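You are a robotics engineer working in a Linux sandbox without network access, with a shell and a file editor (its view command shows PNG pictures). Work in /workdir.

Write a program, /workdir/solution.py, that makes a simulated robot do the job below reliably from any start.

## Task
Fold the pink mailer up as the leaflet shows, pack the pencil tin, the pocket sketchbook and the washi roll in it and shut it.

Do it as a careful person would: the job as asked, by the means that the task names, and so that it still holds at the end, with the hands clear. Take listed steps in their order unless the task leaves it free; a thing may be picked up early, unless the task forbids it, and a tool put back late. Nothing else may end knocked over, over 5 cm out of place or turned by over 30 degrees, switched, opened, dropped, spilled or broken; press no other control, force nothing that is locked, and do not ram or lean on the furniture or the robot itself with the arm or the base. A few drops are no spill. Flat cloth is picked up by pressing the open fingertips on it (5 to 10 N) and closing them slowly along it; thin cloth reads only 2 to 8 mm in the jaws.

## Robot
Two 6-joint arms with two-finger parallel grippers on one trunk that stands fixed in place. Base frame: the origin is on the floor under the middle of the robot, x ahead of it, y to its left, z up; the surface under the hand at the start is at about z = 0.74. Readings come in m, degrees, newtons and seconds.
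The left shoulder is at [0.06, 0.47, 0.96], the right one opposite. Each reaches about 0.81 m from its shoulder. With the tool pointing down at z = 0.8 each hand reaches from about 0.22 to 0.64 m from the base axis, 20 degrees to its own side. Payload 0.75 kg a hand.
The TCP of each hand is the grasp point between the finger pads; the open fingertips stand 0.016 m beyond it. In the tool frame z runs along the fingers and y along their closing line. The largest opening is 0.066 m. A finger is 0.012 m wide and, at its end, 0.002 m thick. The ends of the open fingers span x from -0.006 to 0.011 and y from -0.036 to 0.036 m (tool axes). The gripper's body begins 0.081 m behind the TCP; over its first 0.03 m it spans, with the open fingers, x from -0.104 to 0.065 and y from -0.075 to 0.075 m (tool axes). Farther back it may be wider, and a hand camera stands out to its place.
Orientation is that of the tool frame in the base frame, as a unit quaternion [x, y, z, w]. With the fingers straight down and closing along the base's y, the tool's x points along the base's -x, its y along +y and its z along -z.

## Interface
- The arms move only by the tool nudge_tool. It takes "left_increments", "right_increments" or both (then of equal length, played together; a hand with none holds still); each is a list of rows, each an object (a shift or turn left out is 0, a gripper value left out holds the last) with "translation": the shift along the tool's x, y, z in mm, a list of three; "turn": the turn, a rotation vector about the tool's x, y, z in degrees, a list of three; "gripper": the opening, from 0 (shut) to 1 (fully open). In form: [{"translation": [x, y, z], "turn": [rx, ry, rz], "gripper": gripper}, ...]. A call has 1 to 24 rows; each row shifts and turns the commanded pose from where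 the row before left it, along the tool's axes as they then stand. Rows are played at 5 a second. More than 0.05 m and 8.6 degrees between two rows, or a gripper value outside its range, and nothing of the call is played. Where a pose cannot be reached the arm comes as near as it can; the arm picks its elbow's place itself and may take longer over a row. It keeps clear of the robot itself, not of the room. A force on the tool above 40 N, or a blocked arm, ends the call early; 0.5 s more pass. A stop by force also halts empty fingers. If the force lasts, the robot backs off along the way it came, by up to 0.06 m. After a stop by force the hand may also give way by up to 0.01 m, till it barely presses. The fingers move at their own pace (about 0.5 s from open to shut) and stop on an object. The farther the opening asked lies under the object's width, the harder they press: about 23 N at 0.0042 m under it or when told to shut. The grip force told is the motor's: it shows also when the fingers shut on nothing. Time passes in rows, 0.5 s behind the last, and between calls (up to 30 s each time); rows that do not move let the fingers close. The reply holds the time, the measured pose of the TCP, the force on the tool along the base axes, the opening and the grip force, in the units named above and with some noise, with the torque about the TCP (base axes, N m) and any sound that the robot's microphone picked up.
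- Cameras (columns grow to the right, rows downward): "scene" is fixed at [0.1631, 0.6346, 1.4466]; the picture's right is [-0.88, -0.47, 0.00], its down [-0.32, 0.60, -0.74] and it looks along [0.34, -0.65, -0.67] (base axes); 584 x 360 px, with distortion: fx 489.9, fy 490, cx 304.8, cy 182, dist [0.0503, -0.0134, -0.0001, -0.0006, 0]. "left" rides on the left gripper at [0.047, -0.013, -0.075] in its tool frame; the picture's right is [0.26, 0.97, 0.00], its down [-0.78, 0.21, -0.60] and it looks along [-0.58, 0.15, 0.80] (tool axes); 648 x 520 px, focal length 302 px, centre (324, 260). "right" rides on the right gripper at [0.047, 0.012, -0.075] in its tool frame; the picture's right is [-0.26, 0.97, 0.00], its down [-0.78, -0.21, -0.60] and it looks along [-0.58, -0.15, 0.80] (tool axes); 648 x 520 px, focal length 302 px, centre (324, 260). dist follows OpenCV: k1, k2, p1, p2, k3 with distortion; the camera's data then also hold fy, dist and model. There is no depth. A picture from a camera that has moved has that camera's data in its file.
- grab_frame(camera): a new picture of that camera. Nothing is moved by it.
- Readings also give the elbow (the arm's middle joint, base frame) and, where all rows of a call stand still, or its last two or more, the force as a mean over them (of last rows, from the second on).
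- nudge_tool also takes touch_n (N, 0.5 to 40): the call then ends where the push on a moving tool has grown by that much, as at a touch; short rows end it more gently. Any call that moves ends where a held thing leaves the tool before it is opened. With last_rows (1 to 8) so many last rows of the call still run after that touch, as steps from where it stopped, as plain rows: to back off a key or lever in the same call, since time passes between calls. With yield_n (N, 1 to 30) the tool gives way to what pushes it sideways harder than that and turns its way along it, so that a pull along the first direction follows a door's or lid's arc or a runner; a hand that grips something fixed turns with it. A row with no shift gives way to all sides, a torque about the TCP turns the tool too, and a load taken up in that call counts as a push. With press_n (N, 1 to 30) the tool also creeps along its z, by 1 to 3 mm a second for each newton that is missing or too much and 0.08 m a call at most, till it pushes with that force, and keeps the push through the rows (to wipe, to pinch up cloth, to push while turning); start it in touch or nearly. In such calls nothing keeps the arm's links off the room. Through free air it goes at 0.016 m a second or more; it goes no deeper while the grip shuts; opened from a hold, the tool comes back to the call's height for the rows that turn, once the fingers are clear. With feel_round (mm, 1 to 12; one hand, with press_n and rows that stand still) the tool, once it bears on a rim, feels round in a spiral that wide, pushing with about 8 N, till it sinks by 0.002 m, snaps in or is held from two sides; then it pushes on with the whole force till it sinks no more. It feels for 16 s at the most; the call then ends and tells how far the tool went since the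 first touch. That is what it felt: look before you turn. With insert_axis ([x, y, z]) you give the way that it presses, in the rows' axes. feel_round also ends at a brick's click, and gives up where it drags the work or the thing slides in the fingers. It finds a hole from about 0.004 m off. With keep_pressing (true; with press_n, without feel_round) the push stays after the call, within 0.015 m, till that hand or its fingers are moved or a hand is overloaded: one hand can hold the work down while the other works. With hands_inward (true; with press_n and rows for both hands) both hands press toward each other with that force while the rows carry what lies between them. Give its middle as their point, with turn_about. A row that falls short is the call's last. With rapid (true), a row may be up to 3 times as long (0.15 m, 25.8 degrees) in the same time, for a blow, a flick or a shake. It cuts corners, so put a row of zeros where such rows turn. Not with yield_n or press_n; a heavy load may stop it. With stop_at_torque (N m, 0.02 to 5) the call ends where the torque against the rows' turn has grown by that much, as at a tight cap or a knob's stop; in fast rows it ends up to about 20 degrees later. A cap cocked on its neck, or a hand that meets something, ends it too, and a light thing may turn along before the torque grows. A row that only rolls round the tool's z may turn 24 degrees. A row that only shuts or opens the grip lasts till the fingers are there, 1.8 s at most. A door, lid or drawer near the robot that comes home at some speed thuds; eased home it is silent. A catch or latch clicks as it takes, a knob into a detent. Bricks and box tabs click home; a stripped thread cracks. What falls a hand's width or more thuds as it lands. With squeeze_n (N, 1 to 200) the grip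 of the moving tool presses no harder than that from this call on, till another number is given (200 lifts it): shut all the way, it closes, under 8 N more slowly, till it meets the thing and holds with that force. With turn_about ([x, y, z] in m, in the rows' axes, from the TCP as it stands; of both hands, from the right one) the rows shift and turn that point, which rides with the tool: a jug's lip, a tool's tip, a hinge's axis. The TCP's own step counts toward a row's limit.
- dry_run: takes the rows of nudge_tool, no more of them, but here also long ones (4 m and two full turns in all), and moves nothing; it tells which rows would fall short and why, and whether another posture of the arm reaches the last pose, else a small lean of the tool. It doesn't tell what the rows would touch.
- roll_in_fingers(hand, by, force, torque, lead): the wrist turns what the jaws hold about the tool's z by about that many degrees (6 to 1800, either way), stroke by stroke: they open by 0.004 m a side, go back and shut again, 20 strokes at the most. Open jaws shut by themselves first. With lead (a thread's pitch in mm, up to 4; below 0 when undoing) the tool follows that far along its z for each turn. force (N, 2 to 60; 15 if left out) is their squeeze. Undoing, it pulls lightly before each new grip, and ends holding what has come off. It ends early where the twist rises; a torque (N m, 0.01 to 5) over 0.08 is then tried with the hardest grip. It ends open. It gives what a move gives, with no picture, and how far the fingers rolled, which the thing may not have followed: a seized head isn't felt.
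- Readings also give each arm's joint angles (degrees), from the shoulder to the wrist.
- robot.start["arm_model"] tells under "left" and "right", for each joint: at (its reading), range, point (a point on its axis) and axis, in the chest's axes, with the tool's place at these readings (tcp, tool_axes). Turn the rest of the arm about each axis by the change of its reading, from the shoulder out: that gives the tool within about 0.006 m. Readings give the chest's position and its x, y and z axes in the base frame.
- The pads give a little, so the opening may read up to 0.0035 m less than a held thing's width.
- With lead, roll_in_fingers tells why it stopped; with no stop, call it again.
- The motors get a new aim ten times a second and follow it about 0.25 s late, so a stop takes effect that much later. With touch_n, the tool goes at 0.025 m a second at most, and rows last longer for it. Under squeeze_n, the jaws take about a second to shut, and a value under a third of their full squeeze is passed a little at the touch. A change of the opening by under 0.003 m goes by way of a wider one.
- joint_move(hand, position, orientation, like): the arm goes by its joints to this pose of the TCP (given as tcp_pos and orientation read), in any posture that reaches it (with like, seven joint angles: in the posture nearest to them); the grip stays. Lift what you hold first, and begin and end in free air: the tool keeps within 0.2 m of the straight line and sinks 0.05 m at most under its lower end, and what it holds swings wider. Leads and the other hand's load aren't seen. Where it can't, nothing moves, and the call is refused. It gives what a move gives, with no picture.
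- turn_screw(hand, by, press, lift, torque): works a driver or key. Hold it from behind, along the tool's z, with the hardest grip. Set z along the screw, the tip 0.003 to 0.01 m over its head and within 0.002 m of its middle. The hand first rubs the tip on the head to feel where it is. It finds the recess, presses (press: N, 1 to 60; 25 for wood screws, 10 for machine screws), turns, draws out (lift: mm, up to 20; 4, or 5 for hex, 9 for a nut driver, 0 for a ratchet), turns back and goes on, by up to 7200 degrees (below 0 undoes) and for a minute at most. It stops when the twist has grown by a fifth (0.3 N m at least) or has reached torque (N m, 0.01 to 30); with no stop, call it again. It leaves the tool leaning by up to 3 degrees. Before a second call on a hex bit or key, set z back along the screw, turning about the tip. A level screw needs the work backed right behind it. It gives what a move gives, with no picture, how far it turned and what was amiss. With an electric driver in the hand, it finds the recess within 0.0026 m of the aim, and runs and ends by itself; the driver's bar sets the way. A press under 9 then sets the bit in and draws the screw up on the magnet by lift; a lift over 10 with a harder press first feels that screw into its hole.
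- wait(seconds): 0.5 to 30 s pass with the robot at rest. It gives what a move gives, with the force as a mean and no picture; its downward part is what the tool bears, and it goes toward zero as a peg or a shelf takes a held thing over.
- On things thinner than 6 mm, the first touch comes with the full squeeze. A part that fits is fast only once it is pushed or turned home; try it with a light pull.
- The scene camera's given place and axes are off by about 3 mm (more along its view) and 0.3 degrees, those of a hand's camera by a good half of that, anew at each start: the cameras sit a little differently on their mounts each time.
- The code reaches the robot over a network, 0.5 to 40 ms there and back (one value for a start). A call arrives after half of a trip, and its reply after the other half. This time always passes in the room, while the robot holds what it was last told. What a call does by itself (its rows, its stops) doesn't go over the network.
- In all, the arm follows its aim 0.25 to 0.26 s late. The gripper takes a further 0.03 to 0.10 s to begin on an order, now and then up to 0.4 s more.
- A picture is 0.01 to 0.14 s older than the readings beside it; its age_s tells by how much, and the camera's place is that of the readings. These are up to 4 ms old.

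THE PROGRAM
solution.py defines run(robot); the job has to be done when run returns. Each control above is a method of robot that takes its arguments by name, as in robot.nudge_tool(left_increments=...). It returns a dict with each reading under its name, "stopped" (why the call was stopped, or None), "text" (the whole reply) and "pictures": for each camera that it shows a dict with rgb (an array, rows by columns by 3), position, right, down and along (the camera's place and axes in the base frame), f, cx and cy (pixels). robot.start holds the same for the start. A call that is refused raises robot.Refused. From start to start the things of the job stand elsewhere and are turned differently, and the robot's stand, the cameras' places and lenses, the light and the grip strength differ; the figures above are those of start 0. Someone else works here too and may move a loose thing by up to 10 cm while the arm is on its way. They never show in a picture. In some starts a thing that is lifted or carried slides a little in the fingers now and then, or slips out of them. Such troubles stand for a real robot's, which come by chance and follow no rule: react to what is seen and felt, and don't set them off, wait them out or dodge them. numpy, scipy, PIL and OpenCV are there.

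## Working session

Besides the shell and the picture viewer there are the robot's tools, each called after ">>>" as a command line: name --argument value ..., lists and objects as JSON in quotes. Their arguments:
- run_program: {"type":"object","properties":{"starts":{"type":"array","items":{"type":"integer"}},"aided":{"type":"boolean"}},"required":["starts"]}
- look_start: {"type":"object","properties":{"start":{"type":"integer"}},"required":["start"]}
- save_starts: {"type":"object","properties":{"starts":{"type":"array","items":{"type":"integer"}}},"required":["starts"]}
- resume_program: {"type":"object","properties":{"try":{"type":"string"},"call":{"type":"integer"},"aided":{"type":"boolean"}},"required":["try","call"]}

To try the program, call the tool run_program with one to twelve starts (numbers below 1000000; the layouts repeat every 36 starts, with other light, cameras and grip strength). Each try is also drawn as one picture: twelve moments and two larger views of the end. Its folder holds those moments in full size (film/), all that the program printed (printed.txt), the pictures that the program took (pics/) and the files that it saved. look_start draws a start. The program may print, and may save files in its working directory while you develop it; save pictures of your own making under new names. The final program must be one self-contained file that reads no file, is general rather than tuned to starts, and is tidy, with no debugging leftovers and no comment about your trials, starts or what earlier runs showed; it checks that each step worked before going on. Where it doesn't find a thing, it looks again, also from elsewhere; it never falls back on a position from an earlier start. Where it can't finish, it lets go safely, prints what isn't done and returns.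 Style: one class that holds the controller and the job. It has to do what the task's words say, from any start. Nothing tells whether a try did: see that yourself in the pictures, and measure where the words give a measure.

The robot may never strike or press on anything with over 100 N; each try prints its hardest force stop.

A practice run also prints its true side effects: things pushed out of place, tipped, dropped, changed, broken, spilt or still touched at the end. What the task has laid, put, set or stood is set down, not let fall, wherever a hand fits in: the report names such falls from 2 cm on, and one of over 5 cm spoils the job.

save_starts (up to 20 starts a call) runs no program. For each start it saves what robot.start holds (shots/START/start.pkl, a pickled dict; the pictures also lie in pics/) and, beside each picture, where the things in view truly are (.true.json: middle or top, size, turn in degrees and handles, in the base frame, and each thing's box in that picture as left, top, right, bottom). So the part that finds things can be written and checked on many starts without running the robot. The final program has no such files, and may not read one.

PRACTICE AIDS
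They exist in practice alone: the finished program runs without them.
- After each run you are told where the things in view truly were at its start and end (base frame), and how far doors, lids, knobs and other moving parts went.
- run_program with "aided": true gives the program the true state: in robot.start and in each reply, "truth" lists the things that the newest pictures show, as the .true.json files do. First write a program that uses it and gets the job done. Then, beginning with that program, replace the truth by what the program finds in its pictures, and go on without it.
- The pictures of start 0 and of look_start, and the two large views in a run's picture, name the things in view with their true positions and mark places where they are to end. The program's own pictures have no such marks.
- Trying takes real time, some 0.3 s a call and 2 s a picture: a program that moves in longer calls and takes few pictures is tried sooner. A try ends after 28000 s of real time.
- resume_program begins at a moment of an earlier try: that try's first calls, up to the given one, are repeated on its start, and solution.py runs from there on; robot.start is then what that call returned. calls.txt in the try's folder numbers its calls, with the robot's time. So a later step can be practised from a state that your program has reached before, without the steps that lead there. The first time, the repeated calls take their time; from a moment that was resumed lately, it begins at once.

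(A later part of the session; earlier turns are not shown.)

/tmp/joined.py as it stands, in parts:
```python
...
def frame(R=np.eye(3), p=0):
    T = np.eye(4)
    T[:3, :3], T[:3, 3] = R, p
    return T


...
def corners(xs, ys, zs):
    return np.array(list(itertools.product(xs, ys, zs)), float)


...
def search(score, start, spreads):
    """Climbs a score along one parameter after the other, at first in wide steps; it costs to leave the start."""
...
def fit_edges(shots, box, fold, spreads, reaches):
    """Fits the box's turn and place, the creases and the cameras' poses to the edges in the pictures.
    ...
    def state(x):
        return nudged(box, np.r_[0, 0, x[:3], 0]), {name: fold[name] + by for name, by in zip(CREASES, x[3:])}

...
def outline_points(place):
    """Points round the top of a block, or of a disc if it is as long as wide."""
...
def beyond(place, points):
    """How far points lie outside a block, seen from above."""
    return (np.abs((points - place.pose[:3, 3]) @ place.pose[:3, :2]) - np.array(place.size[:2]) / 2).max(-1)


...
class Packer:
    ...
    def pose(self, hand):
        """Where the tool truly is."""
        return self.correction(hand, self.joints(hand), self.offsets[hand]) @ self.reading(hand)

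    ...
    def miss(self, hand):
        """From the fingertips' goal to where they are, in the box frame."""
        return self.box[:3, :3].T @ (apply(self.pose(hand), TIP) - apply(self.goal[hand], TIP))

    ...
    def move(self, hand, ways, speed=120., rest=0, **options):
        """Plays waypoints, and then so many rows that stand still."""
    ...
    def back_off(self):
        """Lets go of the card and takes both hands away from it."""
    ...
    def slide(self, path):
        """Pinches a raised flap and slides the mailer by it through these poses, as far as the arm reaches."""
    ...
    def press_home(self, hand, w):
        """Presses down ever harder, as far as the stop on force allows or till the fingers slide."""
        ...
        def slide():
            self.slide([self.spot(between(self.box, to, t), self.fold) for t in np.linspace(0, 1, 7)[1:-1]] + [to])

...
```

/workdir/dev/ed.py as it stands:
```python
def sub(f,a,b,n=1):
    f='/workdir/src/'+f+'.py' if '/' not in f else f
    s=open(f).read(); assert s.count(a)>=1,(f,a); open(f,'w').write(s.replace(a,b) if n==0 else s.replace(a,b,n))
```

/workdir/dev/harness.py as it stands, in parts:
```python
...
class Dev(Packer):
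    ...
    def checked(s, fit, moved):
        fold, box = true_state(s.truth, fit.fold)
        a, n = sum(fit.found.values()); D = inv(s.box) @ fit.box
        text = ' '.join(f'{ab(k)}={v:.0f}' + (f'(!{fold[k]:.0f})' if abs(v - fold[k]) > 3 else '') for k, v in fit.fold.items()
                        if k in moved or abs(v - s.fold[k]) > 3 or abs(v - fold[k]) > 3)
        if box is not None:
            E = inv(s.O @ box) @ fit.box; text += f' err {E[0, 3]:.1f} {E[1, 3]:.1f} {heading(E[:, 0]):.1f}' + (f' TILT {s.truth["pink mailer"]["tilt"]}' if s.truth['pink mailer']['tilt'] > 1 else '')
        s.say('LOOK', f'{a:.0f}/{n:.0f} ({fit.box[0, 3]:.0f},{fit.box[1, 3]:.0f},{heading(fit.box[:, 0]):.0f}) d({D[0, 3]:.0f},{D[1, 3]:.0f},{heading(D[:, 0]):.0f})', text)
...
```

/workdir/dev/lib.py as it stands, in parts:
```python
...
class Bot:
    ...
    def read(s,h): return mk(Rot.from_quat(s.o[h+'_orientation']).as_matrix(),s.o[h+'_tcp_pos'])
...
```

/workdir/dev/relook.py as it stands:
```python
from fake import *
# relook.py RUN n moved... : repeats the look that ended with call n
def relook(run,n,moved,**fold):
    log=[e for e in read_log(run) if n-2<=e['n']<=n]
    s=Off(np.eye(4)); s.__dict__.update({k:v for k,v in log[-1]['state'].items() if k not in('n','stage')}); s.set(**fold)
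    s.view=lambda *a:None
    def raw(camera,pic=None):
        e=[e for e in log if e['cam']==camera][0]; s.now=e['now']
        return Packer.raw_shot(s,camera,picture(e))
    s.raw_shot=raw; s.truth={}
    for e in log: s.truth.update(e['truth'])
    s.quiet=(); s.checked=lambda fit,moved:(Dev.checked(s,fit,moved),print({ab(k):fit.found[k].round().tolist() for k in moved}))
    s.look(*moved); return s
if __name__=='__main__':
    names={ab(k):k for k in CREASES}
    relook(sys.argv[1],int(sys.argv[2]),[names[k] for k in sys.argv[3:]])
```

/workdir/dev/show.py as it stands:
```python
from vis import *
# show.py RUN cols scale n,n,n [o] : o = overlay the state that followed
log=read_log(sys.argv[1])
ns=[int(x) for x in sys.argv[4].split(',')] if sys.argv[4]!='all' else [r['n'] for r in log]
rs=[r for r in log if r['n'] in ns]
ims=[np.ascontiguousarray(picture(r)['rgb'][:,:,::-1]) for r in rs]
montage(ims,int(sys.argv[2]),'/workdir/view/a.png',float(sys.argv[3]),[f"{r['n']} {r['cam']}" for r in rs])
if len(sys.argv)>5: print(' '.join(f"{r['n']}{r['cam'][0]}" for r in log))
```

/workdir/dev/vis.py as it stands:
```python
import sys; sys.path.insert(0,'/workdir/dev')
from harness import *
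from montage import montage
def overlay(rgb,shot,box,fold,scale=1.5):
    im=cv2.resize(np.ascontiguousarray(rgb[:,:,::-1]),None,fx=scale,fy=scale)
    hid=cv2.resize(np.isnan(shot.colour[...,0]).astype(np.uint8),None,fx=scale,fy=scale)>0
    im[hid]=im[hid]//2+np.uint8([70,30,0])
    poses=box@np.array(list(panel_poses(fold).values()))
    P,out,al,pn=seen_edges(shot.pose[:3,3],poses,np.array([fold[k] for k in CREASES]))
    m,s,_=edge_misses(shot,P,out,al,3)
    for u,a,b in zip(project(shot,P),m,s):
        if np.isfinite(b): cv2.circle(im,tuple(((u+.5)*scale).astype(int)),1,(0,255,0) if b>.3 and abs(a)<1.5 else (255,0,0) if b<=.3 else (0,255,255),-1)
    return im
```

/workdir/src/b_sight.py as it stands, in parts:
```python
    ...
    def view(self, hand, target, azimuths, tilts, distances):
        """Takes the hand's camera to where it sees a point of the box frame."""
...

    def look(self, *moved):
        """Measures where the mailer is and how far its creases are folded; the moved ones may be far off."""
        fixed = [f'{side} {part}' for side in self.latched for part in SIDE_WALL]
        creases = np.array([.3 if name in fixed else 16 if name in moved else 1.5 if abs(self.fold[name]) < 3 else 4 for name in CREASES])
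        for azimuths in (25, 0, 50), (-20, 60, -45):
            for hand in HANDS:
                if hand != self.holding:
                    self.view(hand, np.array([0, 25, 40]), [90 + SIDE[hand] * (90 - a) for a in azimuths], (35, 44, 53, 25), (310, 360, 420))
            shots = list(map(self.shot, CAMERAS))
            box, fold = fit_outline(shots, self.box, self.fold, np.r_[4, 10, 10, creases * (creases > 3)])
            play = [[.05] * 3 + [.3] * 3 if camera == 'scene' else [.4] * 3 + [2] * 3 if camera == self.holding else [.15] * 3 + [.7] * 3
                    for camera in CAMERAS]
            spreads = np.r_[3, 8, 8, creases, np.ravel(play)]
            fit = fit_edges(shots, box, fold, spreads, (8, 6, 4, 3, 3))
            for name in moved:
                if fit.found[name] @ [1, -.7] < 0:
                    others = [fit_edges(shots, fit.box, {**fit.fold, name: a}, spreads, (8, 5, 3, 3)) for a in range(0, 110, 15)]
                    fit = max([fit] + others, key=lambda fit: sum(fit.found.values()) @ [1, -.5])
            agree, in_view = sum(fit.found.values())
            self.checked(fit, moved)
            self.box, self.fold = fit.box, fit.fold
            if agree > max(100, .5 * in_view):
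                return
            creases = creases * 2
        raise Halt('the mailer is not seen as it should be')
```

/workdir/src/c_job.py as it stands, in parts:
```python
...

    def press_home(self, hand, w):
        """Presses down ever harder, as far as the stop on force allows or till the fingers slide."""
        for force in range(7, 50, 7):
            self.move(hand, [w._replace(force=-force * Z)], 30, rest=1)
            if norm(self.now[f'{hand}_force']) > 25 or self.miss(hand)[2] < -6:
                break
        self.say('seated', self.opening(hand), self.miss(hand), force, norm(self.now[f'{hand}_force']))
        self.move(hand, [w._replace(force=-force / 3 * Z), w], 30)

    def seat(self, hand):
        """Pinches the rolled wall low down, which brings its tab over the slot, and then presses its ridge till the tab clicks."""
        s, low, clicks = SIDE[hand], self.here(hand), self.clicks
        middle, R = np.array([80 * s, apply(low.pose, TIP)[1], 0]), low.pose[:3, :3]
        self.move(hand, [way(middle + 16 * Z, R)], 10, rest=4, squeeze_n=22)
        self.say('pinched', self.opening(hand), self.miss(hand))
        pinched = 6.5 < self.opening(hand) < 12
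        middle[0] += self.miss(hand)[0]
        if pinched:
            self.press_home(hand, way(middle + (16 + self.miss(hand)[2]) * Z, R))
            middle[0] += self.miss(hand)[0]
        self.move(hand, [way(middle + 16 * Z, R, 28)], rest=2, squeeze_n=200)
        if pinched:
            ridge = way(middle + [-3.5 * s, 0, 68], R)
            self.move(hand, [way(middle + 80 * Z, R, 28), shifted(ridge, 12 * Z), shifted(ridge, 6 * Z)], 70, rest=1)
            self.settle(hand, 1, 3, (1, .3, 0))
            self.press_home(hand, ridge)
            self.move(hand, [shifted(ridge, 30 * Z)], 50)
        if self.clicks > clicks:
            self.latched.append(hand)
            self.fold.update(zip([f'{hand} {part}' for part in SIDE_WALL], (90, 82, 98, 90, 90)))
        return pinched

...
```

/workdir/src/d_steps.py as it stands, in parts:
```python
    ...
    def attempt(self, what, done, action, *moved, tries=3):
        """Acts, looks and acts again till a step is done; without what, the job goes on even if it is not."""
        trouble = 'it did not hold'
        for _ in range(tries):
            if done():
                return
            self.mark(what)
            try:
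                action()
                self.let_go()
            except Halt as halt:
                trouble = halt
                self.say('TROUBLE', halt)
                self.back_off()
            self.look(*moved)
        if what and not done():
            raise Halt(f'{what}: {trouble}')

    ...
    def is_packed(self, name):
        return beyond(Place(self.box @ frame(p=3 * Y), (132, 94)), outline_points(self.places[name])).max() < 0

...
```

```bash
cd /workdir; ./o 106_start29 583 700 | grep -v "travel" | sed 's/bias.*//' | cut -c1-150; cd dev; python show.py 106_start29 4 .6 all o
```

```text
583 MARK STAGE pack the things 0s
583 MARK pencil tin 0s
585 . l 3 F [2.8 -6.8 -1.5] ask [0. 0. 0.] tip [-15.9 -35.6 129.9] miss [-0.4 -1.5 -0.4] gap 66.0 
586 find pencil tin 7.9 [337.4 34.6 743. ] (34, 72, 16)
586 MARK pocket sketchbook 2s
588 . l 3 F [-3.2 7.3 0.7] ask [0. 0. 0.] tip [18.1 -7.7 131.6] miss [-1.2 0. 0.3] gap 66.0 
589 find pocket sketchbook 6.0 [365.2 -25.2 743. ] (50, 38, 17)
589 MARK washi roll 3s
591 . l 17 F [0.3 -1.2 2.1] ask [0. 0. 0.] tip [-276.1 99.2 138.1] miss [0.4 -0. 0.6] gap 66.0 
592 find washi roll 2.8 [442.5 286.1 746. ] (44, 44, 16)
592 pack washi roll 6.0 [0. 0. -100.] [0. 0. -100.]
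593 . l 4 F [1.1 -0.3 2.3] ask [0. 0. 0.] tip [-288.6 104.4 99. ] miss [-0.4 0.6 -0.5] gap 66.0 
594 again 3.7 [0.6 0.2 0. ]
595 . l 3 F [1.5 -0.1 1.6] ask [0. 0. 0.] tip [-289.1 104.2 38.4] miss [-0.9 0.4 0.9] gap 66.0 
596 . l 4 F [-1.7 0.7 1.4] ask [0. 0. 0.] tip [-290.4 101.9 9.1] miss [-2.2 -1.9 -0.4] gap 66.0 
597 . l 6 F [0.2 0.6 2.8] ask [0. 0. 0.] tip [-290.3 101.9 8.7] miss [-2.1 -1.9 -0.8] gap 41.9 
597 gripped 41.9 [-2.1 -1.9 -0.8]
598 . l 6 F [2.3 -0.7 -2.9] ask [0. 0. 0.] tip [-288.9 105.2 100.1] miss [-0.7 1.4 0.6] gap 41.9 
599 . l 21 F [-1.6 2.5 0.5] ask [0. 0. 0.] tip [20.4 -17.9 122.2] miss [-0.6 0.1 0.7] gap 41.9 
600 . l 6 F [0.4 -0.6 0.9] ask [0. 0. 0.] tip [20.6 -18.2 35.3] miss [-0.4 -0.2 0.8] gap 41.9 
601 . l 6 F [-3.5 3.9 6.4] ask [0. 0. -2.] tip [19.7 -18.7 6.7] miss [-1.3 -0.7 0.5] gap 41.9 
601 put 41.9 [-1.3 -0.7 0.5]
602 . l 4 F [-3.5 7. 1.6] ask [0. 0. 0.] tip [18.4 -19.5 4. ] miss [-2.6 -1.5 -2.2] gap 51.1 
603 . l 11 F [0.7 -1.4 -1.7] ask [0. 0. 0.] tip [20.1 -17.5 117.9] miss [-0.9 0.5 -3.6] gap 51.1 
605 . l 4 F [2.5 -8. -1. ] ask [0. 0. 0.] tip [18. -50.9 129.5] miss [0.2 -1.7 -1.8] gap 65.8 
606 find washi roll 3.7 [318.6 -22.6 743. ] (44, 44, 16)
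606 pack washi roll 1.9 [16.9 4. -98.5] [0. 17.4 -98.5]
607 . l 18 F [0.6 -1.1 0.7] ask [0. 0. 0.] tip [3.6 -27. 95. ] miss [-0.4 0.1 -1. ] gap 65.8 
608 again 3.7 [-0.3 0.8 0. ]
609 . l 3 F [-2.2 3.7 1.9] ask [0. 0. 0.] tip [13.3 -24.4 35.3] miss [-1.1 0.2 0.4] gap 65.8 
610 . l 4 F [-4.5 9.2 15. ] ask [0. 0. 0.] tip [23.8 -19.4 21. ] miss [4.6 4.1 13.6] gap 65.7 
611 . l 1 F [-5. 10.2 18.3] ask [0. 0. 0.] tip [25.9 -18.4 20.8] miss [6.6 5.1 13.5] gap 65.7 
612 . l 6 F [1.1 -2.5 4.7] ask [0. 0. 0.] tip [24.1 -20.9 6.1] miss [4.9 2.6 -1.3] gap 42.3 
612 gripped 42.3 [4.9 2.6 -1.3]
613 . l 6 F [3.8 -7.2 -3. ] ask [0. 0. 0.] tip [5. -27.4 89.5] miss [0.9 -0.3 -6.5] gap 42.3 
614 . l 13 F [-1.7 5.3 -2. ] ask [0. 0. 0.] tip [21.3 -38.3 119.2] miss [0.3 -0.3 -1.4] gap 42.1 
615 . l 6 F [-0.5 1.9 0.8] ask [0. 0. 0.] tip [19.1 -24.5 33.6] miss [-1.9 -1.7 -1.4] gap 41.7 
616 . l 1 F [-2.6 6.2 -0.5] ask [0. 0. 0.] tip [21. -22.3 34.9] miss [0. 0.6 -0. ] gap 41.7 
617 . l 6 F [-1.5 3. 3.1] ask [0. 0. -2.] tip [23.1 -18.6 7.9] miss [2.1 -0.6 1.3] gap 41.7 
617 put 41.7 [2.1 -0.6 1.3]
618 . l 4 F [-3.1 6.4 1.6] ask [0. 0. 0.] tip [23.1 -17.1 8. ] miss [2.1 0.9 1.5] gap 50.6 
619 . l 11 F [0.3 -1.3 -3.1] ask [0. 0. 0.] tip [21.2 -36.5 119.8] miss [0.2 1.5 -0.8] gap 50.6 
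621 . l 5 F [-5.5 6.4 -0.8] ask [0. 0. 0.] tip [3.9 -4.4 134.2] miss [-1.1 1.6 0.6] gap 66.2 
622 find washi roll 7.9 [337.2 -21.4 743. ] (44, 44, 16)
623 . l 7 F [6.6 -3.4 -0.9] ask [0. 0. 0.] tip [-126.6 49. 208.3] miss [-0.9 2.4 -0.1] gap 66.2 
624 . r 8 F [-2.7 -2.2 0.5] ask [0. 0. 0.] tip [114.8 -6.9 212. ] miss [-0. -1.5 -2.5] gap 66.0 
627 LOOK 125/893 (306,30,-76) d(-34,-36,13) BW=99(!90) L=-45 RWT=82(!94) RIW=98(!85) err -23.1 14.6 -59.2
628 . l 4 F [5.2 -2. -1.1] ask [0. 0. 0.] tip [-119.2 87.3 204.7] miss [-0.5 0.8 0.9] gap 66.2 
629 . r 5 F [-1.7 -3.4 0.1] ask [0. 0. 0.] tip [66. -63.3 216.5] miss [-0.6 -2.4 -4.5] gap 66.0 
632 LOOK 143/846 (281,50,-68) d(-26,-19,8) FW=99(!88) BW=97(!90) L=-52(!-48) RLW=-3(!16) RWT=82(!94) RIW=98(!85) err -53.1 26.5 -50.7
632 HALT the mailer is not seen as it should be
632 MARK end 55s
584s 586l 587s 589l 590s 592l 594l 604s 606l 608l 620s 622l 625s 626l 627r 630s 631l 632r
```

View /workdir/view/a.png

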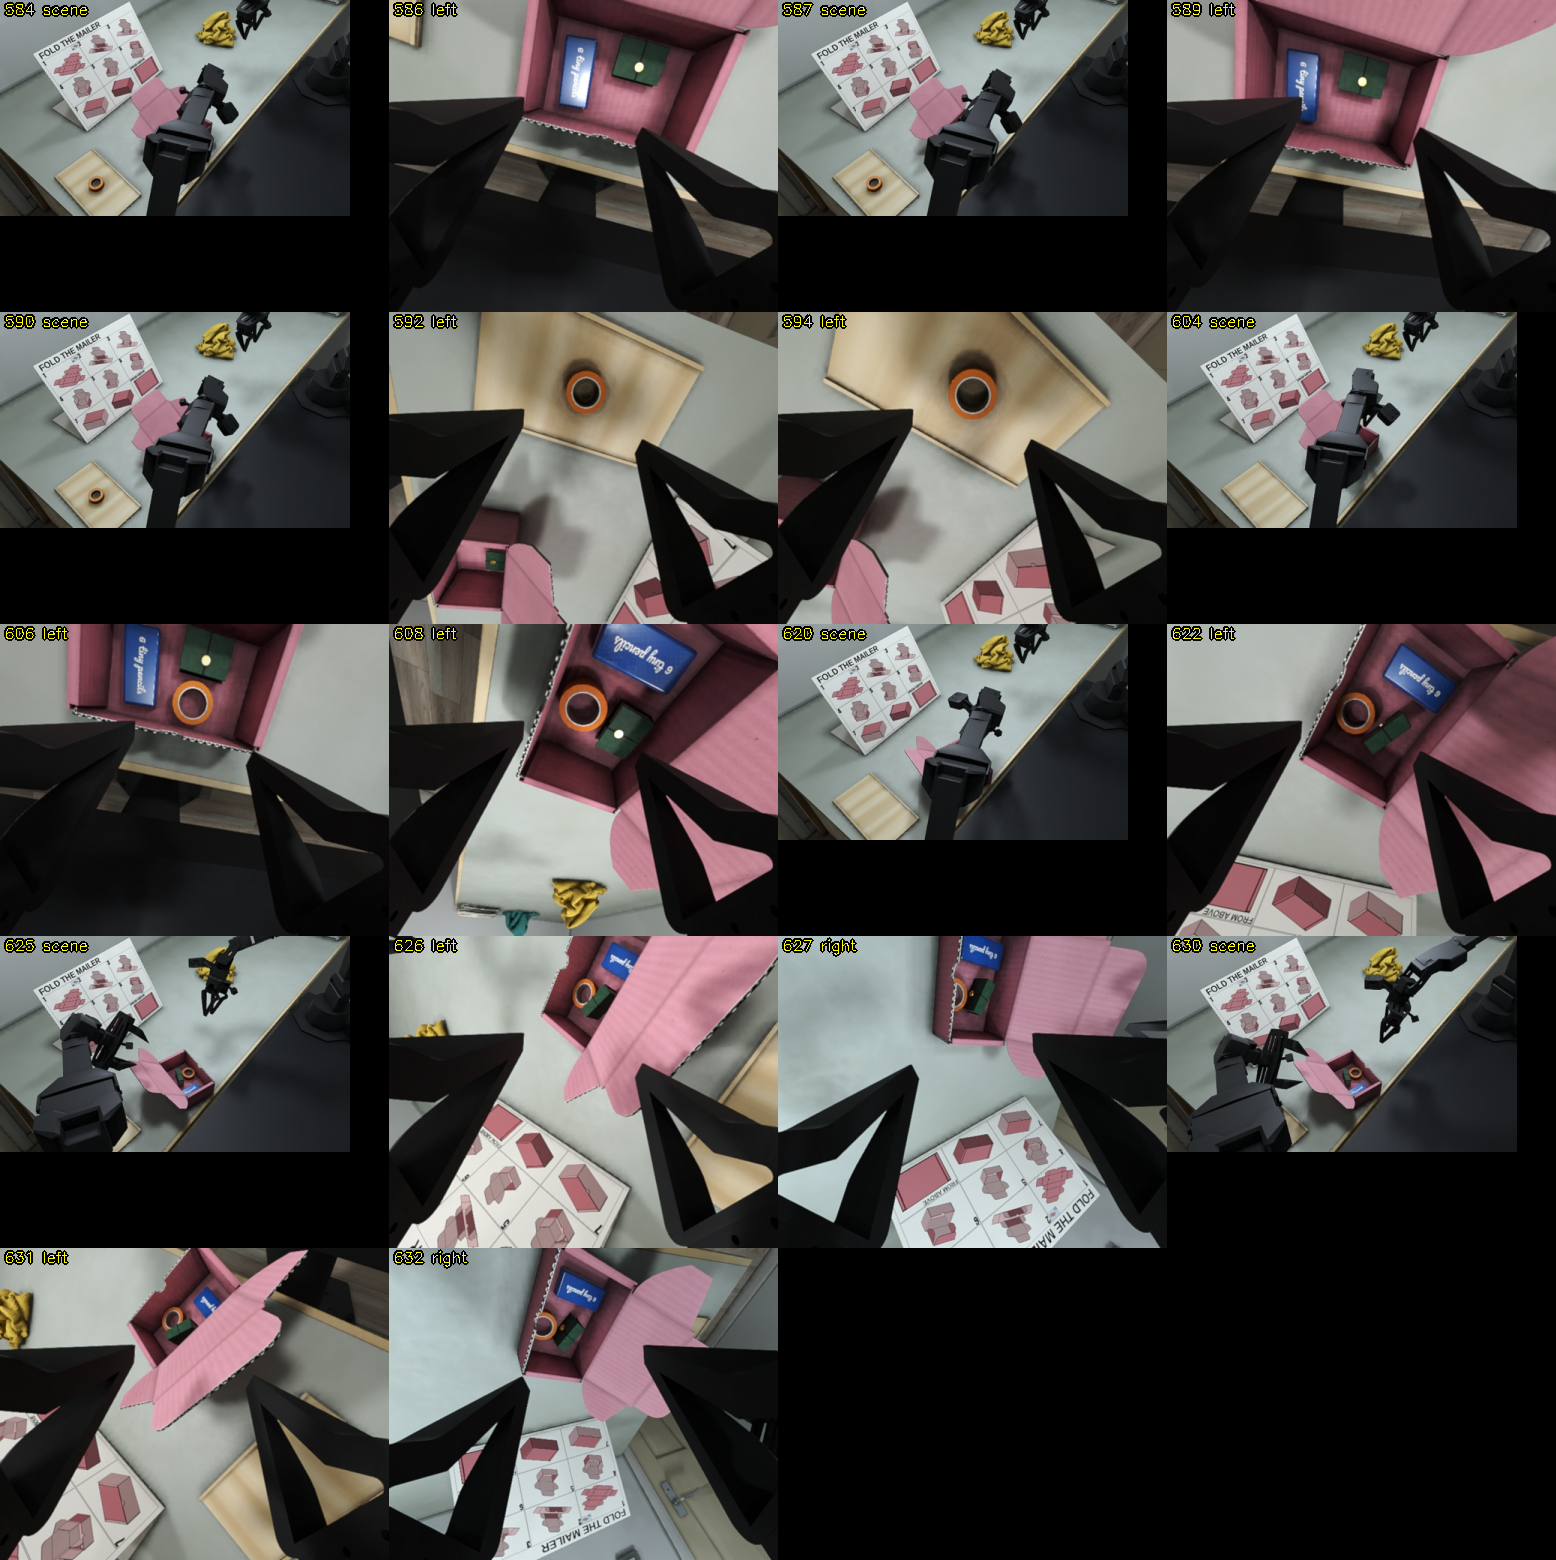

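```bash
cd /workdir/dev; sed -n 75,232p ../src/a_vision.py
```

```text
def search(score, start, spreads):
    """Climbs a score along one parameter after the other, at first in wide steps; it costs to leave the start."""
    x, best = np.array(start, float), score(np.array(start, float))
    for steps in (-2, -1.5, -1, -.5, .5, 1, 1.5, 2), (-1, -.5, -.25, .25, .5, 1), (-.25, -.1, .1, .25), (-.1, .1):
        for i in np.flatnonzero(spreads):
            trials = x + np.outer(steps, np.eye(len(x))[i] * spreads[i])
            scores = [score(trial) - (((trial - start) / (spreads + 1e-9)) ** 2).sum() for trial in trials]
            if max(scores) > best:
                x, best = trials[np.argmax(scores)], max(scores)
    return x


def card_edges():
    """Points along the panels' outlines: the point, the way out, the panel's number, and that of the crease there or 0."""
    names, edges = list(PANELS), []
    for number, (name, panel) in enumerate(PANELS.items()):
        joined = [(k, ConvexHull(other.outline).equations) for k, (key, other) in enumerate(PANELS.items())
                  if other.parent == name or key == panel.parent]
        for a, b in zip(panel.outline, np.roll(panel.outline, -1, 0)):
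            out = unit((a - b)[::-1] * [1, -1])
            out *= np.sign(out @ (a - panel.outline.mean(0)))
            for point in np.linspace(a, b, int(norm(a - b) / 5) + 2)[1:-1]:
                crease = [max(k, number) for k, sides in joined if (sides @ [*(point + out * .2), 1]).max() < 0]
                edges.append((*point, CARD / 2, *out, 0, number, max(crease, default=0)))
    edges = np.array(edges)
    lineage = np.eye(len(names))
    for number, name in enumerate(CREASES, 1):
        lineage[number] += lineage[names.index(PANELS[name].parent)]
    return edges[:, :3], edges[:, 3:6], edges[:, 6].astype(int), edges[:, 7].astype(int), lineage[:, 1:]


EDGE_POINT, EDGE_OUT, EDGE_PANEL, EDGE_CREASE, LINEAGE = card_edges()
SIDES = [ConvexHull(panel.outline).equations for panel in PANELS.values()]


def seen_edges(eye, poses, angles):
    """The edge points of the panels' faces that an eye sees, with their ways out and along, and their panels' numbers."""
    eyes = apply(inv(poses), eye[None])[:, 0]
    facing = np.sign(eyes[EDGE_PANEL, 2] - CARD / 2)
    bend = np.r_[90, angles][EDGE_CREASE] * facing * (EDGE_CREASE > 0)
    inset = CARD / 2 * np.tan(np.radians(np.clip(bend, 0, 130) / 2))
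    local = EDGE_POINT + np.outer(facing * CARD / 2, Z) - EDGE_OUT * inset[:, None]
    R = poses[EDGE_PANEL, :3, :3]
    points, out, along = [np.einsum('nij,nj->ni', R, v) for v in (local, EDGE_OUT, np.cross(Z, EDGE_OUT))]
    points += poses[EDGE_PANEL, :3, 3]
    ray = eyes[EDGE_PANEL] - local
    seen = ((EDGE_CREASE == 0) | (np.abs(bend) > 30)) & (np.abs(ray[:, 2]) > .12 * norm(ray, axis=1))
    for number, (there, origin, sides) in enumerate(zip(apply(inv(poses), points - out), eyes, SIDES)):
        share = (CARD / 2 - there[:, 2]) / (origin[2] - there[:, 2])
        crossing = there[:, :2] + (origin[:2] - there[:, :2]) * share[:, None]
        seen &= (EDGE_PANEL == number) | (share < 0) | (share > 1) | ((crossing @ sides[:, :2].T + sides[:, 2]).max(1) > 2)
    return points[seen], out[seen], along[seen], EDGE_PANEL[seen]


def edge_misses(shot, points, out, along, reach):
    """For edge points, how many pixels farther out the pink face ends, how sure that is, and pixels gained by a shift."""
    pixels = project(shot, points)
    tangent = project(shot, points + along) - pixels
    tangent /= norm(tangent, axis=1, keepdims=True) + 1e-9
    normal = tangent[:, ::-1] * [1, -1]
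    normal *= np.sign(((project(shot, points + out) - pixels) * normal).sum(1, keepdims=True))
    steps = np.arange(-reach - 1.5, reach + 2, .5)
    lines = pixels[:, None] + normal[:, None] * steps[:, None]
    profile = sum(sample(shot.colour, lines + tangent[:, None] * side) for side in (-1.5, 0, 1.5)) / 3
    pink, light, steps = profile @ PINK, profile[..., 0], steps[3:-3]
    strength = np.clip(pink[:, :-6] - pink[:, 6:], 0, .45) / .3 + np.minimum(np.abs(light[:, :-6] - light[:, 6:]), .6) / .5
    strength = np.nan_to_num(strength) * (pink[:, :-6] > .2)
    best = (strength * np.exp(-.7 * (steps / reach) ** 2)).argmax(1)
    peak = strength[np.arange(len(best)), best]
    sharp = np.nan_to_num(np.clip(pink[:, 2:-4] - pink[:, 4:-2], 0, 1) / .3 + np.abs(light[:, 2:-4] - light[:, 4:-2]) / .7) ** 2
    sharp *= np.abs(steps - steps[best, None]) < 1.6
    misses = sharp @ steps / (sharp.sum(1) + 1e-9)
    sure = np.where(np.isfinite(pink).all(1), np.clip(peak * 2 - .5, 0, 1), np.nan)
    gain = ((project(shot, points[:, None] + np.eye(3)) - pixels[:, None]) * normal[:, None]).sum(2)
    return misses, sure, gain


def nudged(T, step):
    """A pose turned about its own origin and shifted, in base axes."""
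    return frame(spin(step[:3], 1) @ T[:3, :3], T[:3, 3] + step[3:])


def twists(axes, points):
    """The motion for a degree about each axis through its point."""
    return np.radians(np.c_[axes, np.cross(points, axes)])


def free_twists(T):
    return np.r_[twists(np.eye(3), T[:3, 3]), np.eye(6)[3:]]


Fit = namedtuple('Fit', 'box fold shots information found')
HINGES = np.array([PANELS[name].hinge for name in CREASES]), np.cross([PANELS[name].out for name in CREASES], Z)


def fit_edges(shots, box, fold, spreads, reaches):
    """Fits the box's turn and place, the creases and the cameras' poses to the edges in the pictures.

    spreads tells how far each of these may be off. found gives, by panel, the edge points that agree and those in view.
    """
    x, first = np.zeros(len(spreads)), 3 + len(CREASES)
    for reach in *reaches, None:
        here = nudged(box, np.r_[0, 0, x[:3], 0])
        angles = np.array([fold[name] for name in CREASES]) + x[3:first]
        moved = [shot._replace(pose=nudged(shot.pose, step)) for shot, step in zip(shots, x[first:].reshape(-1, 6))]
        if reach is None:
            return Fit(here, dict(zip(CREASES, angles)), moved, information, dict(zip(PANELS, found.T)))
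        poses = here @ np.array(list(panel_poses(dict(zip(CREASES, angles))).values()))
        hinges = twists(np.einsum('nij,nj->ni', poses[1:, :3, :3], HINGES[1]), apply(poses[1:], HINGES[0][:, None])[:, 0])
        rows = []
        for number, shot in enumerate(moved):
            points, out, along, panels = seen_edges(shot.pose[:3, 3], poses, angles)
            misses, sure, gain = edge_misses(shot, points, out, along, reach)
            wrench, slopes = np.c_[np.cross(points, gain), gain], np.zeros((len(points), len(x)))
            slopes[:, :3], slopes[:, 3:first] = wrench @ free_twists(here)[2:5].T, wrench @ hinges.T * LINEAGE[panels]
            slopes[:, first + 6 * number:][:, :6] = -wrench @ free_twists(shot.pose).T
            rows.append([part[np.isfinite(sure)] for part in (slopes, misses, sure, panels)])
        slopes, misses, sure, panels = map(np.concatenate, zip(*rows))
        step, prior = np.zeros(len(x)), np.diag(1 / spreads ** 2)
        for scale in reach, reach / 2.5, reach / 4:
            weights = sure / (1 + ((misses - slopes @ step) / scale) ** 2) ** 2 / max(1.5, reach / 4) ** 2
            information = slopes.T * weights @ slopes
            step = np.linalg.solve(information + prior, slopes.T @ (weights * misses) - prior @ x)
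        x += step
        agree = (sure > .3) & (np.abs(misses - slopes @ step) < 1.5)
        found = np.array([np.bincount(panels, counted, len(PANELS)) for counted in (agree, None)])


def fit_outline(shots, box, fold, spreads):
    """The box's pose and crease angles at which the card best covers the pink in the pictures."""
    votes = [halved(pinkness(shot.colour)) for shot in shots]
    outlines = [np.c_[panel.outline, np.full(len(panel.outline), CARD / 2)] for panel in PANELS.values()]

    def state(x):
        return nudged(box, np.r_[0, 0, x[:3], 0]), {name: fold[name] + by for name, by in zip(CREASES, x[3:])}

    def score(x):
        here, angles = state(x)
        polygons = [apply(here @ T, outline) for T, outline in zip(panel_poses(angles).values(), outlines)]
        return sum(covered(shot, own, polygons) for shot, own in zip(shots, votes)) / 15

    return state(search(score, np.zeros(len(spreads)), spreads))


def find_table_edge(shots, near):
    """The way from the table's front edge to its back, and how far along that way the edge lies."""
    colours = [sample(shot.colour, project(shot, GRID)) for shot in shots]
    votes = sum(vote(-norm(colour * [.1, 1, 1], axis=2), -.11, .03) * (pinkness(colour) < 0) for colour in colours)
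    close = norm(GRID - near, axis=2) < 400
    votes, points, best = np.clip(votes, -1, 1)[close], GRID[close] - near, (-np.inf,)
    for angle in range(-60, 61, 2):
        ahead = spin(Z, angle) @ X
        counts = np.histogram(points @ ahead, 60, (-240, 0), weights=votes)[0]
        steps = np.correlate(counts, np.repeat([-1, 1], 8))
        best = max(best, (steps.max(), angle, near @ ahead - 208 + 4 * steps.argmax()))
    return spin(Z, best[1]) @ X, best[2]
```

```bash
cd /workdir/dev; python - <<'E'
from ed import sub
sub('a_vision', '''def fit_outline(shots, box, fold, spreads):
    """The box's pose and crease angles at which the card best covers the pink in the pictures."""''',
'''def fit_outline(shots, box, fold, spreads, far=False):
    """The box's pose and crease angles at which the card best covers the pink in the pictures; with far, it is sought all round."""''')
sub('a_vision', '''    return state(search(score, np.zeros(len(spreads)), spreads))
''', '''    starts = corners(range(-84, 85, 14), range(-120, 121, 24), range(-120, 121, 24)) if far else np.zeros((1, 3))
    return state(search(score, max(np.pad(starts, ((0, 0), (0, len(CREASES)))), key=score), spreads))
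''')
t=open('../src/b_sight.py').read()
a=t.index('    def look(self')
t=t[:a]+'''    def look(self, *moved):
        """Measures where the mailer is and how far its creases are folded; the moved ones may be far off."""
        fixed = [f'{side} {part}' for side in self.latched for part in SIDE_WALL]
        for azimuths, doubt in ((25, 0, 50), 0), ((-20, 60, -45), 0), ((25, 0, 50), 8), ((60, -20, -45), 24):
            creases = np.array([.3 if name in fixed else doubt + (16 if name in moved else 1.5 if abs(self.fold[name]) < 3 else 4) for name in CREASES])
            for hand in HANDS:
                if hand != self.holding:
                    self.view(hand, np.array([0, 25, 40]), [90 + SIDE[hand] * (90 - a) for a in azimuths], (35, 44, 53, 25), (310, 360, 420))
            shots = list(map(self.shot, CAMERAS))
            play = [[.05] * 3 + [.3] * 3 if camera == 'scene' else [.4] * 3 + [2] * 3 if camera == self.holding else [.15] * 3 + [.7] * 3
                    for camera in CAMERAS]
            spreads = np.r_[3, 8, 8, creases, np.ravel(play)]
            for far in False, True:
                box, fold = fit_outline(shots, self.box, self.fold, np.r_[4, 10, 10, creases * (creases > 3)], far)
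                fit = fit_edges(shots, box, fold, spreads, (8, 6, 4, 3, 3))
                for name in moved:
                    if fit.found[name] @ [1, -.7] < 0:
                        others = [fit_edges(shots, fit.box, {**fit.fold, name: a}, spreads, (8, 5, 3, 3)) for a in range(0, 110, 15)]
                        fit = max([fit] + others, key=lambda fit: sum(fit.found.values()) @ [1, -.5])
                agree, in_view = sum(fit.found.values())
                self.checked(fit, moved)
                if agree > max(100, .6 * in_view):
                    self.box, self.fold = fit.box, fit.fold
                    return
            self.box = box
        raise Halt('the mailer is not seen as it should be')
'''
open('../src/b_sight.py','w').write(t)
sub('d_steps', """        return beyond(Place(self.box @ frame(p=3 * Y), (132, 94)), outline_points(self.places[name])).max() < 0""",
"""        return beyond(Place(self.box, (122, 80)), self.places[name].pose[:3, 3]) < 0""")
sub('d_steps', """                    self.back_off()
            else:
                raise Halt(f'packing the {name}')""", """                    self.back_off()
                    self.look()
            else:
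                raise Halt(f'packing the {name}')""")
sub('c_job', '''    def press_home(self, hand, w):
        """Presses down ever harder, as far as the stop on force allows or till the fingers slide."""
        for force in range(7, 50, 7):
            self.move(hand, [w._replace(force=-force * Z)], 30, rest=1)
            if norm(self.now[f'{hand}_force']) > 25 or self.miss(hand)[2] < -6:
                break''', '''    def press_home(self, hand, w, clicks):
        """Presses down ever harder: a little past a click, else as far as the stop on force allows or till the fingers slide."""
        for force in range(7, 50, 7):
            self.move(hand, [w._replace(force=-force * Z)], 30, rest=1)
            if norm(self.now[f'{hand}_force']) > (13 if self.clicks > clicks else 25) or self.miss(hand)[2] < -6:
                break''')
sub('c_job', "self.miss(hand)[2]) * Z, R))", "self.miss(hand)[2]) * Z, R), clicks)")
sub('c_job', "self.press_home(hand, ridge)", "self.press_home(hand, ridge, clicks)")
sub('c_job', "(90, 82, 98, 90, 90)", "(90, 86, 94, 90, 90)")
E
time python relook.py 106_start29 627; grep -h LOOK ../runs/09[5-9]*/out.txt ../runs/10*/out.txt | awk '{split($3,a,"/"); printf "%.2f\n", a[1]/a[2]}' | sort -n | awk '{a[NR]=$1} END{for(i=1;i<=40;i++) printf "%s ",a[i]; print NR}'; cd ..; ./r 106_start29 589
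```

```text
LOOK 125/893 (306,30,-76) d(-34,-36,13) BW=99(!90) L=-45 RWT=82(!94) RIW=98(!85) err -23.1 14.6 -59.2 (0.5s)
{}
LOOK 656/818 (323,9,-17) d(-13,-19,72) RWT=82(!94) RIW=98(!85) err -0.6 -0.2 -0.3 (1.4s)
{}
0.14 0.17 0.17 0.18 0.18 0.20 0.25 0.25 0.33 0.36 0.56 0.66 0.79 0.80 0.80 0.81 0.82 0.82 0.82 0.83 0.83 0.84 0.85 0.85 0.86 0.86 0.86 0.86 0.87 0.87 0.87 0.87 0.87 0.87 0.87 0.87 0.87 0.87 0.87 0.87 139
real	0m3.006s
user	0m3.252s
sys	0m0.110s
```

>>> resume_program --try "106_start29" --call 589 --aided true

```text
start 29: the program ran to its end; ended at 1165 s after 122 calls; force stops 0; side effects: none; picture: runs/107_start29/film.png
truly, at the start (base frame, m): pink mailer middle [0.366, -0.065, 0.741], turned -102.0 degrees; pencil tin middle [0.52, 0.273, 0.754], turned -90.0 degrees; pink mailer inside top [0.37, -0.066, 0.743], turned -102.0 degrees; pocket sketchbook middle [0.367, 0.285, 0.754], turned -11.0 degrees; washi roll middle [0.445, 0.279, 0.754], turned -95.0 degrees; pink mailer front wall middle [0.286, -0.048, 0.741], turned to 0.0 degrees (shut 90.0, open 0.0); pink mailer back wall middle [0.448, -0.083, 0.741], turned to -0.0 degrees (shut 90.0, open 0.0); pink mailer right outer wall middle [0.342, -0.178, 0.741], turned to -0.0 degrees (shut 90.0, open 0.0); pink mailer right front ear middle [0.265, -0.148, 0.741], turned to -0.0 degrees (shut 90.0, open 0.0); order board middle [0.445, 0.279, 0.745], turned -95.0 degrees; pink mailer left front ear middle [0.308, 0.052, 0.741], turned to -0.0 degrees (shut 90.0, open 0.0); pink mailer left outer wall middle [0.39, 0.047, 0.741], turned to -0.0 degrees (shut 90.0, open 0.0); pink mailer right back ear middle [0.425, -0.182, 0.741], turned to 0.0 degrees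 (shut 90.0, open 0.0); pink mailer right wall top middle [0.335, -0.212, 0.741], turned to -0.0 degrees (shut 90.0, open 0.0); pink mailer left back ear middle [0.468, 0.018, 0.741], turned to 0.0 degrees (shut 90.0, open 0.0); pink mailer left wall top middle [0.398, 0.081, 0.741], turned to -0.0 degrees (shut 90.0, open 0.0)
truly, at the end (base frame, m): pink mailer middle [0.341, -0.008, 0.741], turned -97.0 degrees; pencil tin middle [0.336, 0.035, 0.751], turned 179.0 degrees; pink mailer inside top [0.345, -0.009, 0.743], turned -97.0 degrees; pocket sketchbook middle [0.351, -0.037, 0.751], turned 168.0 degrees; washi roll middle [0.311, -0.022, 0.751], turned 107.0 degrees; pink mailer tuck flap middle [0.31, -0.004, 0.879], turned to 73.7 degrees (shut 90.0, open 0.0); pink mailer right lid wing middle [0.337, -0.075, 0.834], turned to 102.8 degrees (shut 90.0, open 0.0); pink mailer left lid wing middle [0.353, 0.059, 0.833], turned to 99.9 degrees (shut 90.0, open 0.0); pink mailer lid middle [0.364, -0.011, 0.846], turned to 32.4 degrees (shut 90.0, open 0.0); pink mailer right wall top middle [0.332, -0.088, 0.804], turned to 91.0 degrees (shut 90.0, open 0.0); pink mailer left wall top middle [0.351, 0.072, 0.805], turned to 85.1 degrees (shut 90.0, open 0.0); pink mailer right outer wall middle [0.331, -0.091, 0.773], turned to 89.6 degrees (shut 90.0, open 0.0); pink mailer right inner wall middle [0.332, -0.084, 0.774], turned to 88.4 degrees (shut 90.0, open 0.0); pink mailer left front ear middle [0.319, 0.075, 0.774], turned to 89.4 degrees (shut 90.0, open 0.0); pink mailer left inner wall middle [0.35, 0.068, 0.774], turned to 94.2 degrees (shut 90.0, open 0.0); pink mailer left outer wall middle [0.351, 0.075, 0.773], turned to 89.6 degrees (shut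 90.0, open 0.0)
truly, parts that move: pink mailer front wall turns from 90 (shut) to 0 (open) degrees: 0 at the start, 0 to 86.2 on the way, 83.5 at the end; pink mailer back wall turns from 90 (shut) to 0 (open) degrees: -0 at the start, -0 to 91.2 on the way, 91.2 at the end; pink mailer right outer wall turns from 90 (shut) to 0 (open) degrees: -0 at the start, -0 to 89.6 on the way, 89.6 at the end; pink mailer right front ear turns from 90 (shut) to 0 (open) degrees: -0 at the start, -0 to 89.4 on the way, 89.4 at the end; pink mailer left front ear turns from 90 (shut) to 0 (open) degrees: -0 at the start, -0 to 89.5 on the way, 89.4 at the end; pink mailer left outer wall turns from 90 (shut) to 0 (open) degrees: -0 at the start, -0 to 89.8 on the way, 89.6 at the end; pink mailer right back ear turns from 90 (shut) to 0 (open) degrees: 0 at the start, 0 to 89.4 on the way, 89.4 at the end; pink mailer right wall top turns from 90 (shut) to 0 (open) degrees: -0 at the start, -0 to 94.6 on the way, 91 at the end
```

```bash
cd /workdir; ./o 107_start29 | cut -c1-190
```

```text
589 MARK STAGE pack the things 0s
589 MARK pencil tin 0s
592 MARK pocket sketchbook 2s
595 MARK washi roll 3s
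598 pack washi roll 6.0 [0. 0. -100.] [0. 0. -100.]
600 again 3.1 [-0.2 -0.1 0. ]
603 gripped 42.9 [-0.7 -1.1 -1.5]
611 put 42.9 [-1.8 -0.5 0.1]
621 LOOK 722/1024 (341,-6,-89) d(3,-1,1) RWT=82(!95) RIW=98(!85) err -0.1 0.4 -0.2
621 MARK STAGE fold the lid's wings and flap 28s
621 MARK folding the lid's flaps 28s
627 lid held 1.7 [0.3 1.9 -0. ] LLW=0 L=-49 BW=90 TF=0 RLW=16
633 pinched 2.2 [-0.9 2.2 0.8]
636 bent 2.3 [-0.1 1.2 0.7] LLW=0 RLW=-4 TF=139 L=-48 BW=90
645 wing pressed 8.2 [9. 5.6 -3. ] RLW=172 LLW=0 L=-48 TF=73 BW=90
652 wing pressed 8.4 [-6.3 5.7 -3.7] RLW=172 L=-48 LLW=172 TF=73 BW=90
661 LOOK 103/456 (317,26,-74) d(-33,-23,15) L=56(!-39) TF=15(!61) LLW=42(!100) RLW=135(!103) RWT=82(!94) RIW=98(!85) err 81.1 20.4 26.8
661 LOOK 765/931 (312,110,-100) d(-117,-25,-11) L=-39 TF=62 LLW=98 RLW=104 RWT=82(!94) RIW=98(!85) err -0.6 0.5 0.3
661 MARK STAGE shut the lid 109s
661 place [350. 0.]
661 MARK 109s
661 slide left 6 6 {'front wall': (86.91658651665504)} [0. 5.4 -99.9]
666 pinched 1.8 [-0.9 -0.7 -1.8]
674 LOOK 1194/1372 (350,1,-94) d(-1,-0,0) FW=85 LIW=96 RLW=104 RWT=82(!94) RIW=98(!85) err -0.5 0.4 -0.4
674 MARK shutting the lid 125s
685 lowered [5.7 1.1 -1.5] LLW=100 RLW=103 L=67 TF=61
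690 LOOK 307/431 (349,3,-94) d(-1,-1,-0) L=19 RWT=82(!94) err -2.0 -0.3 -0.3
699 on lid [-6.4 19.3 25.6] LLW=100 TF=98 L=58 RLW=103 FW=84
701 shut 66.1 [-6.6 10. 22.5] LLW=100 TF=98 L=58 RLW=103 FW=84
702 STOP row 3 (right hand): the held thing left the tool; the commanded pose is no
711 LOOK 446/633 (343,-4,-96) d(7,-5,-2) FW=85 L=32 TF=75 RWT=82(!91) RIW=98(!88) err -0.0 0.7 0.0
711 HALT shutting the lid: it did not hold
711 MARK end 182s
```

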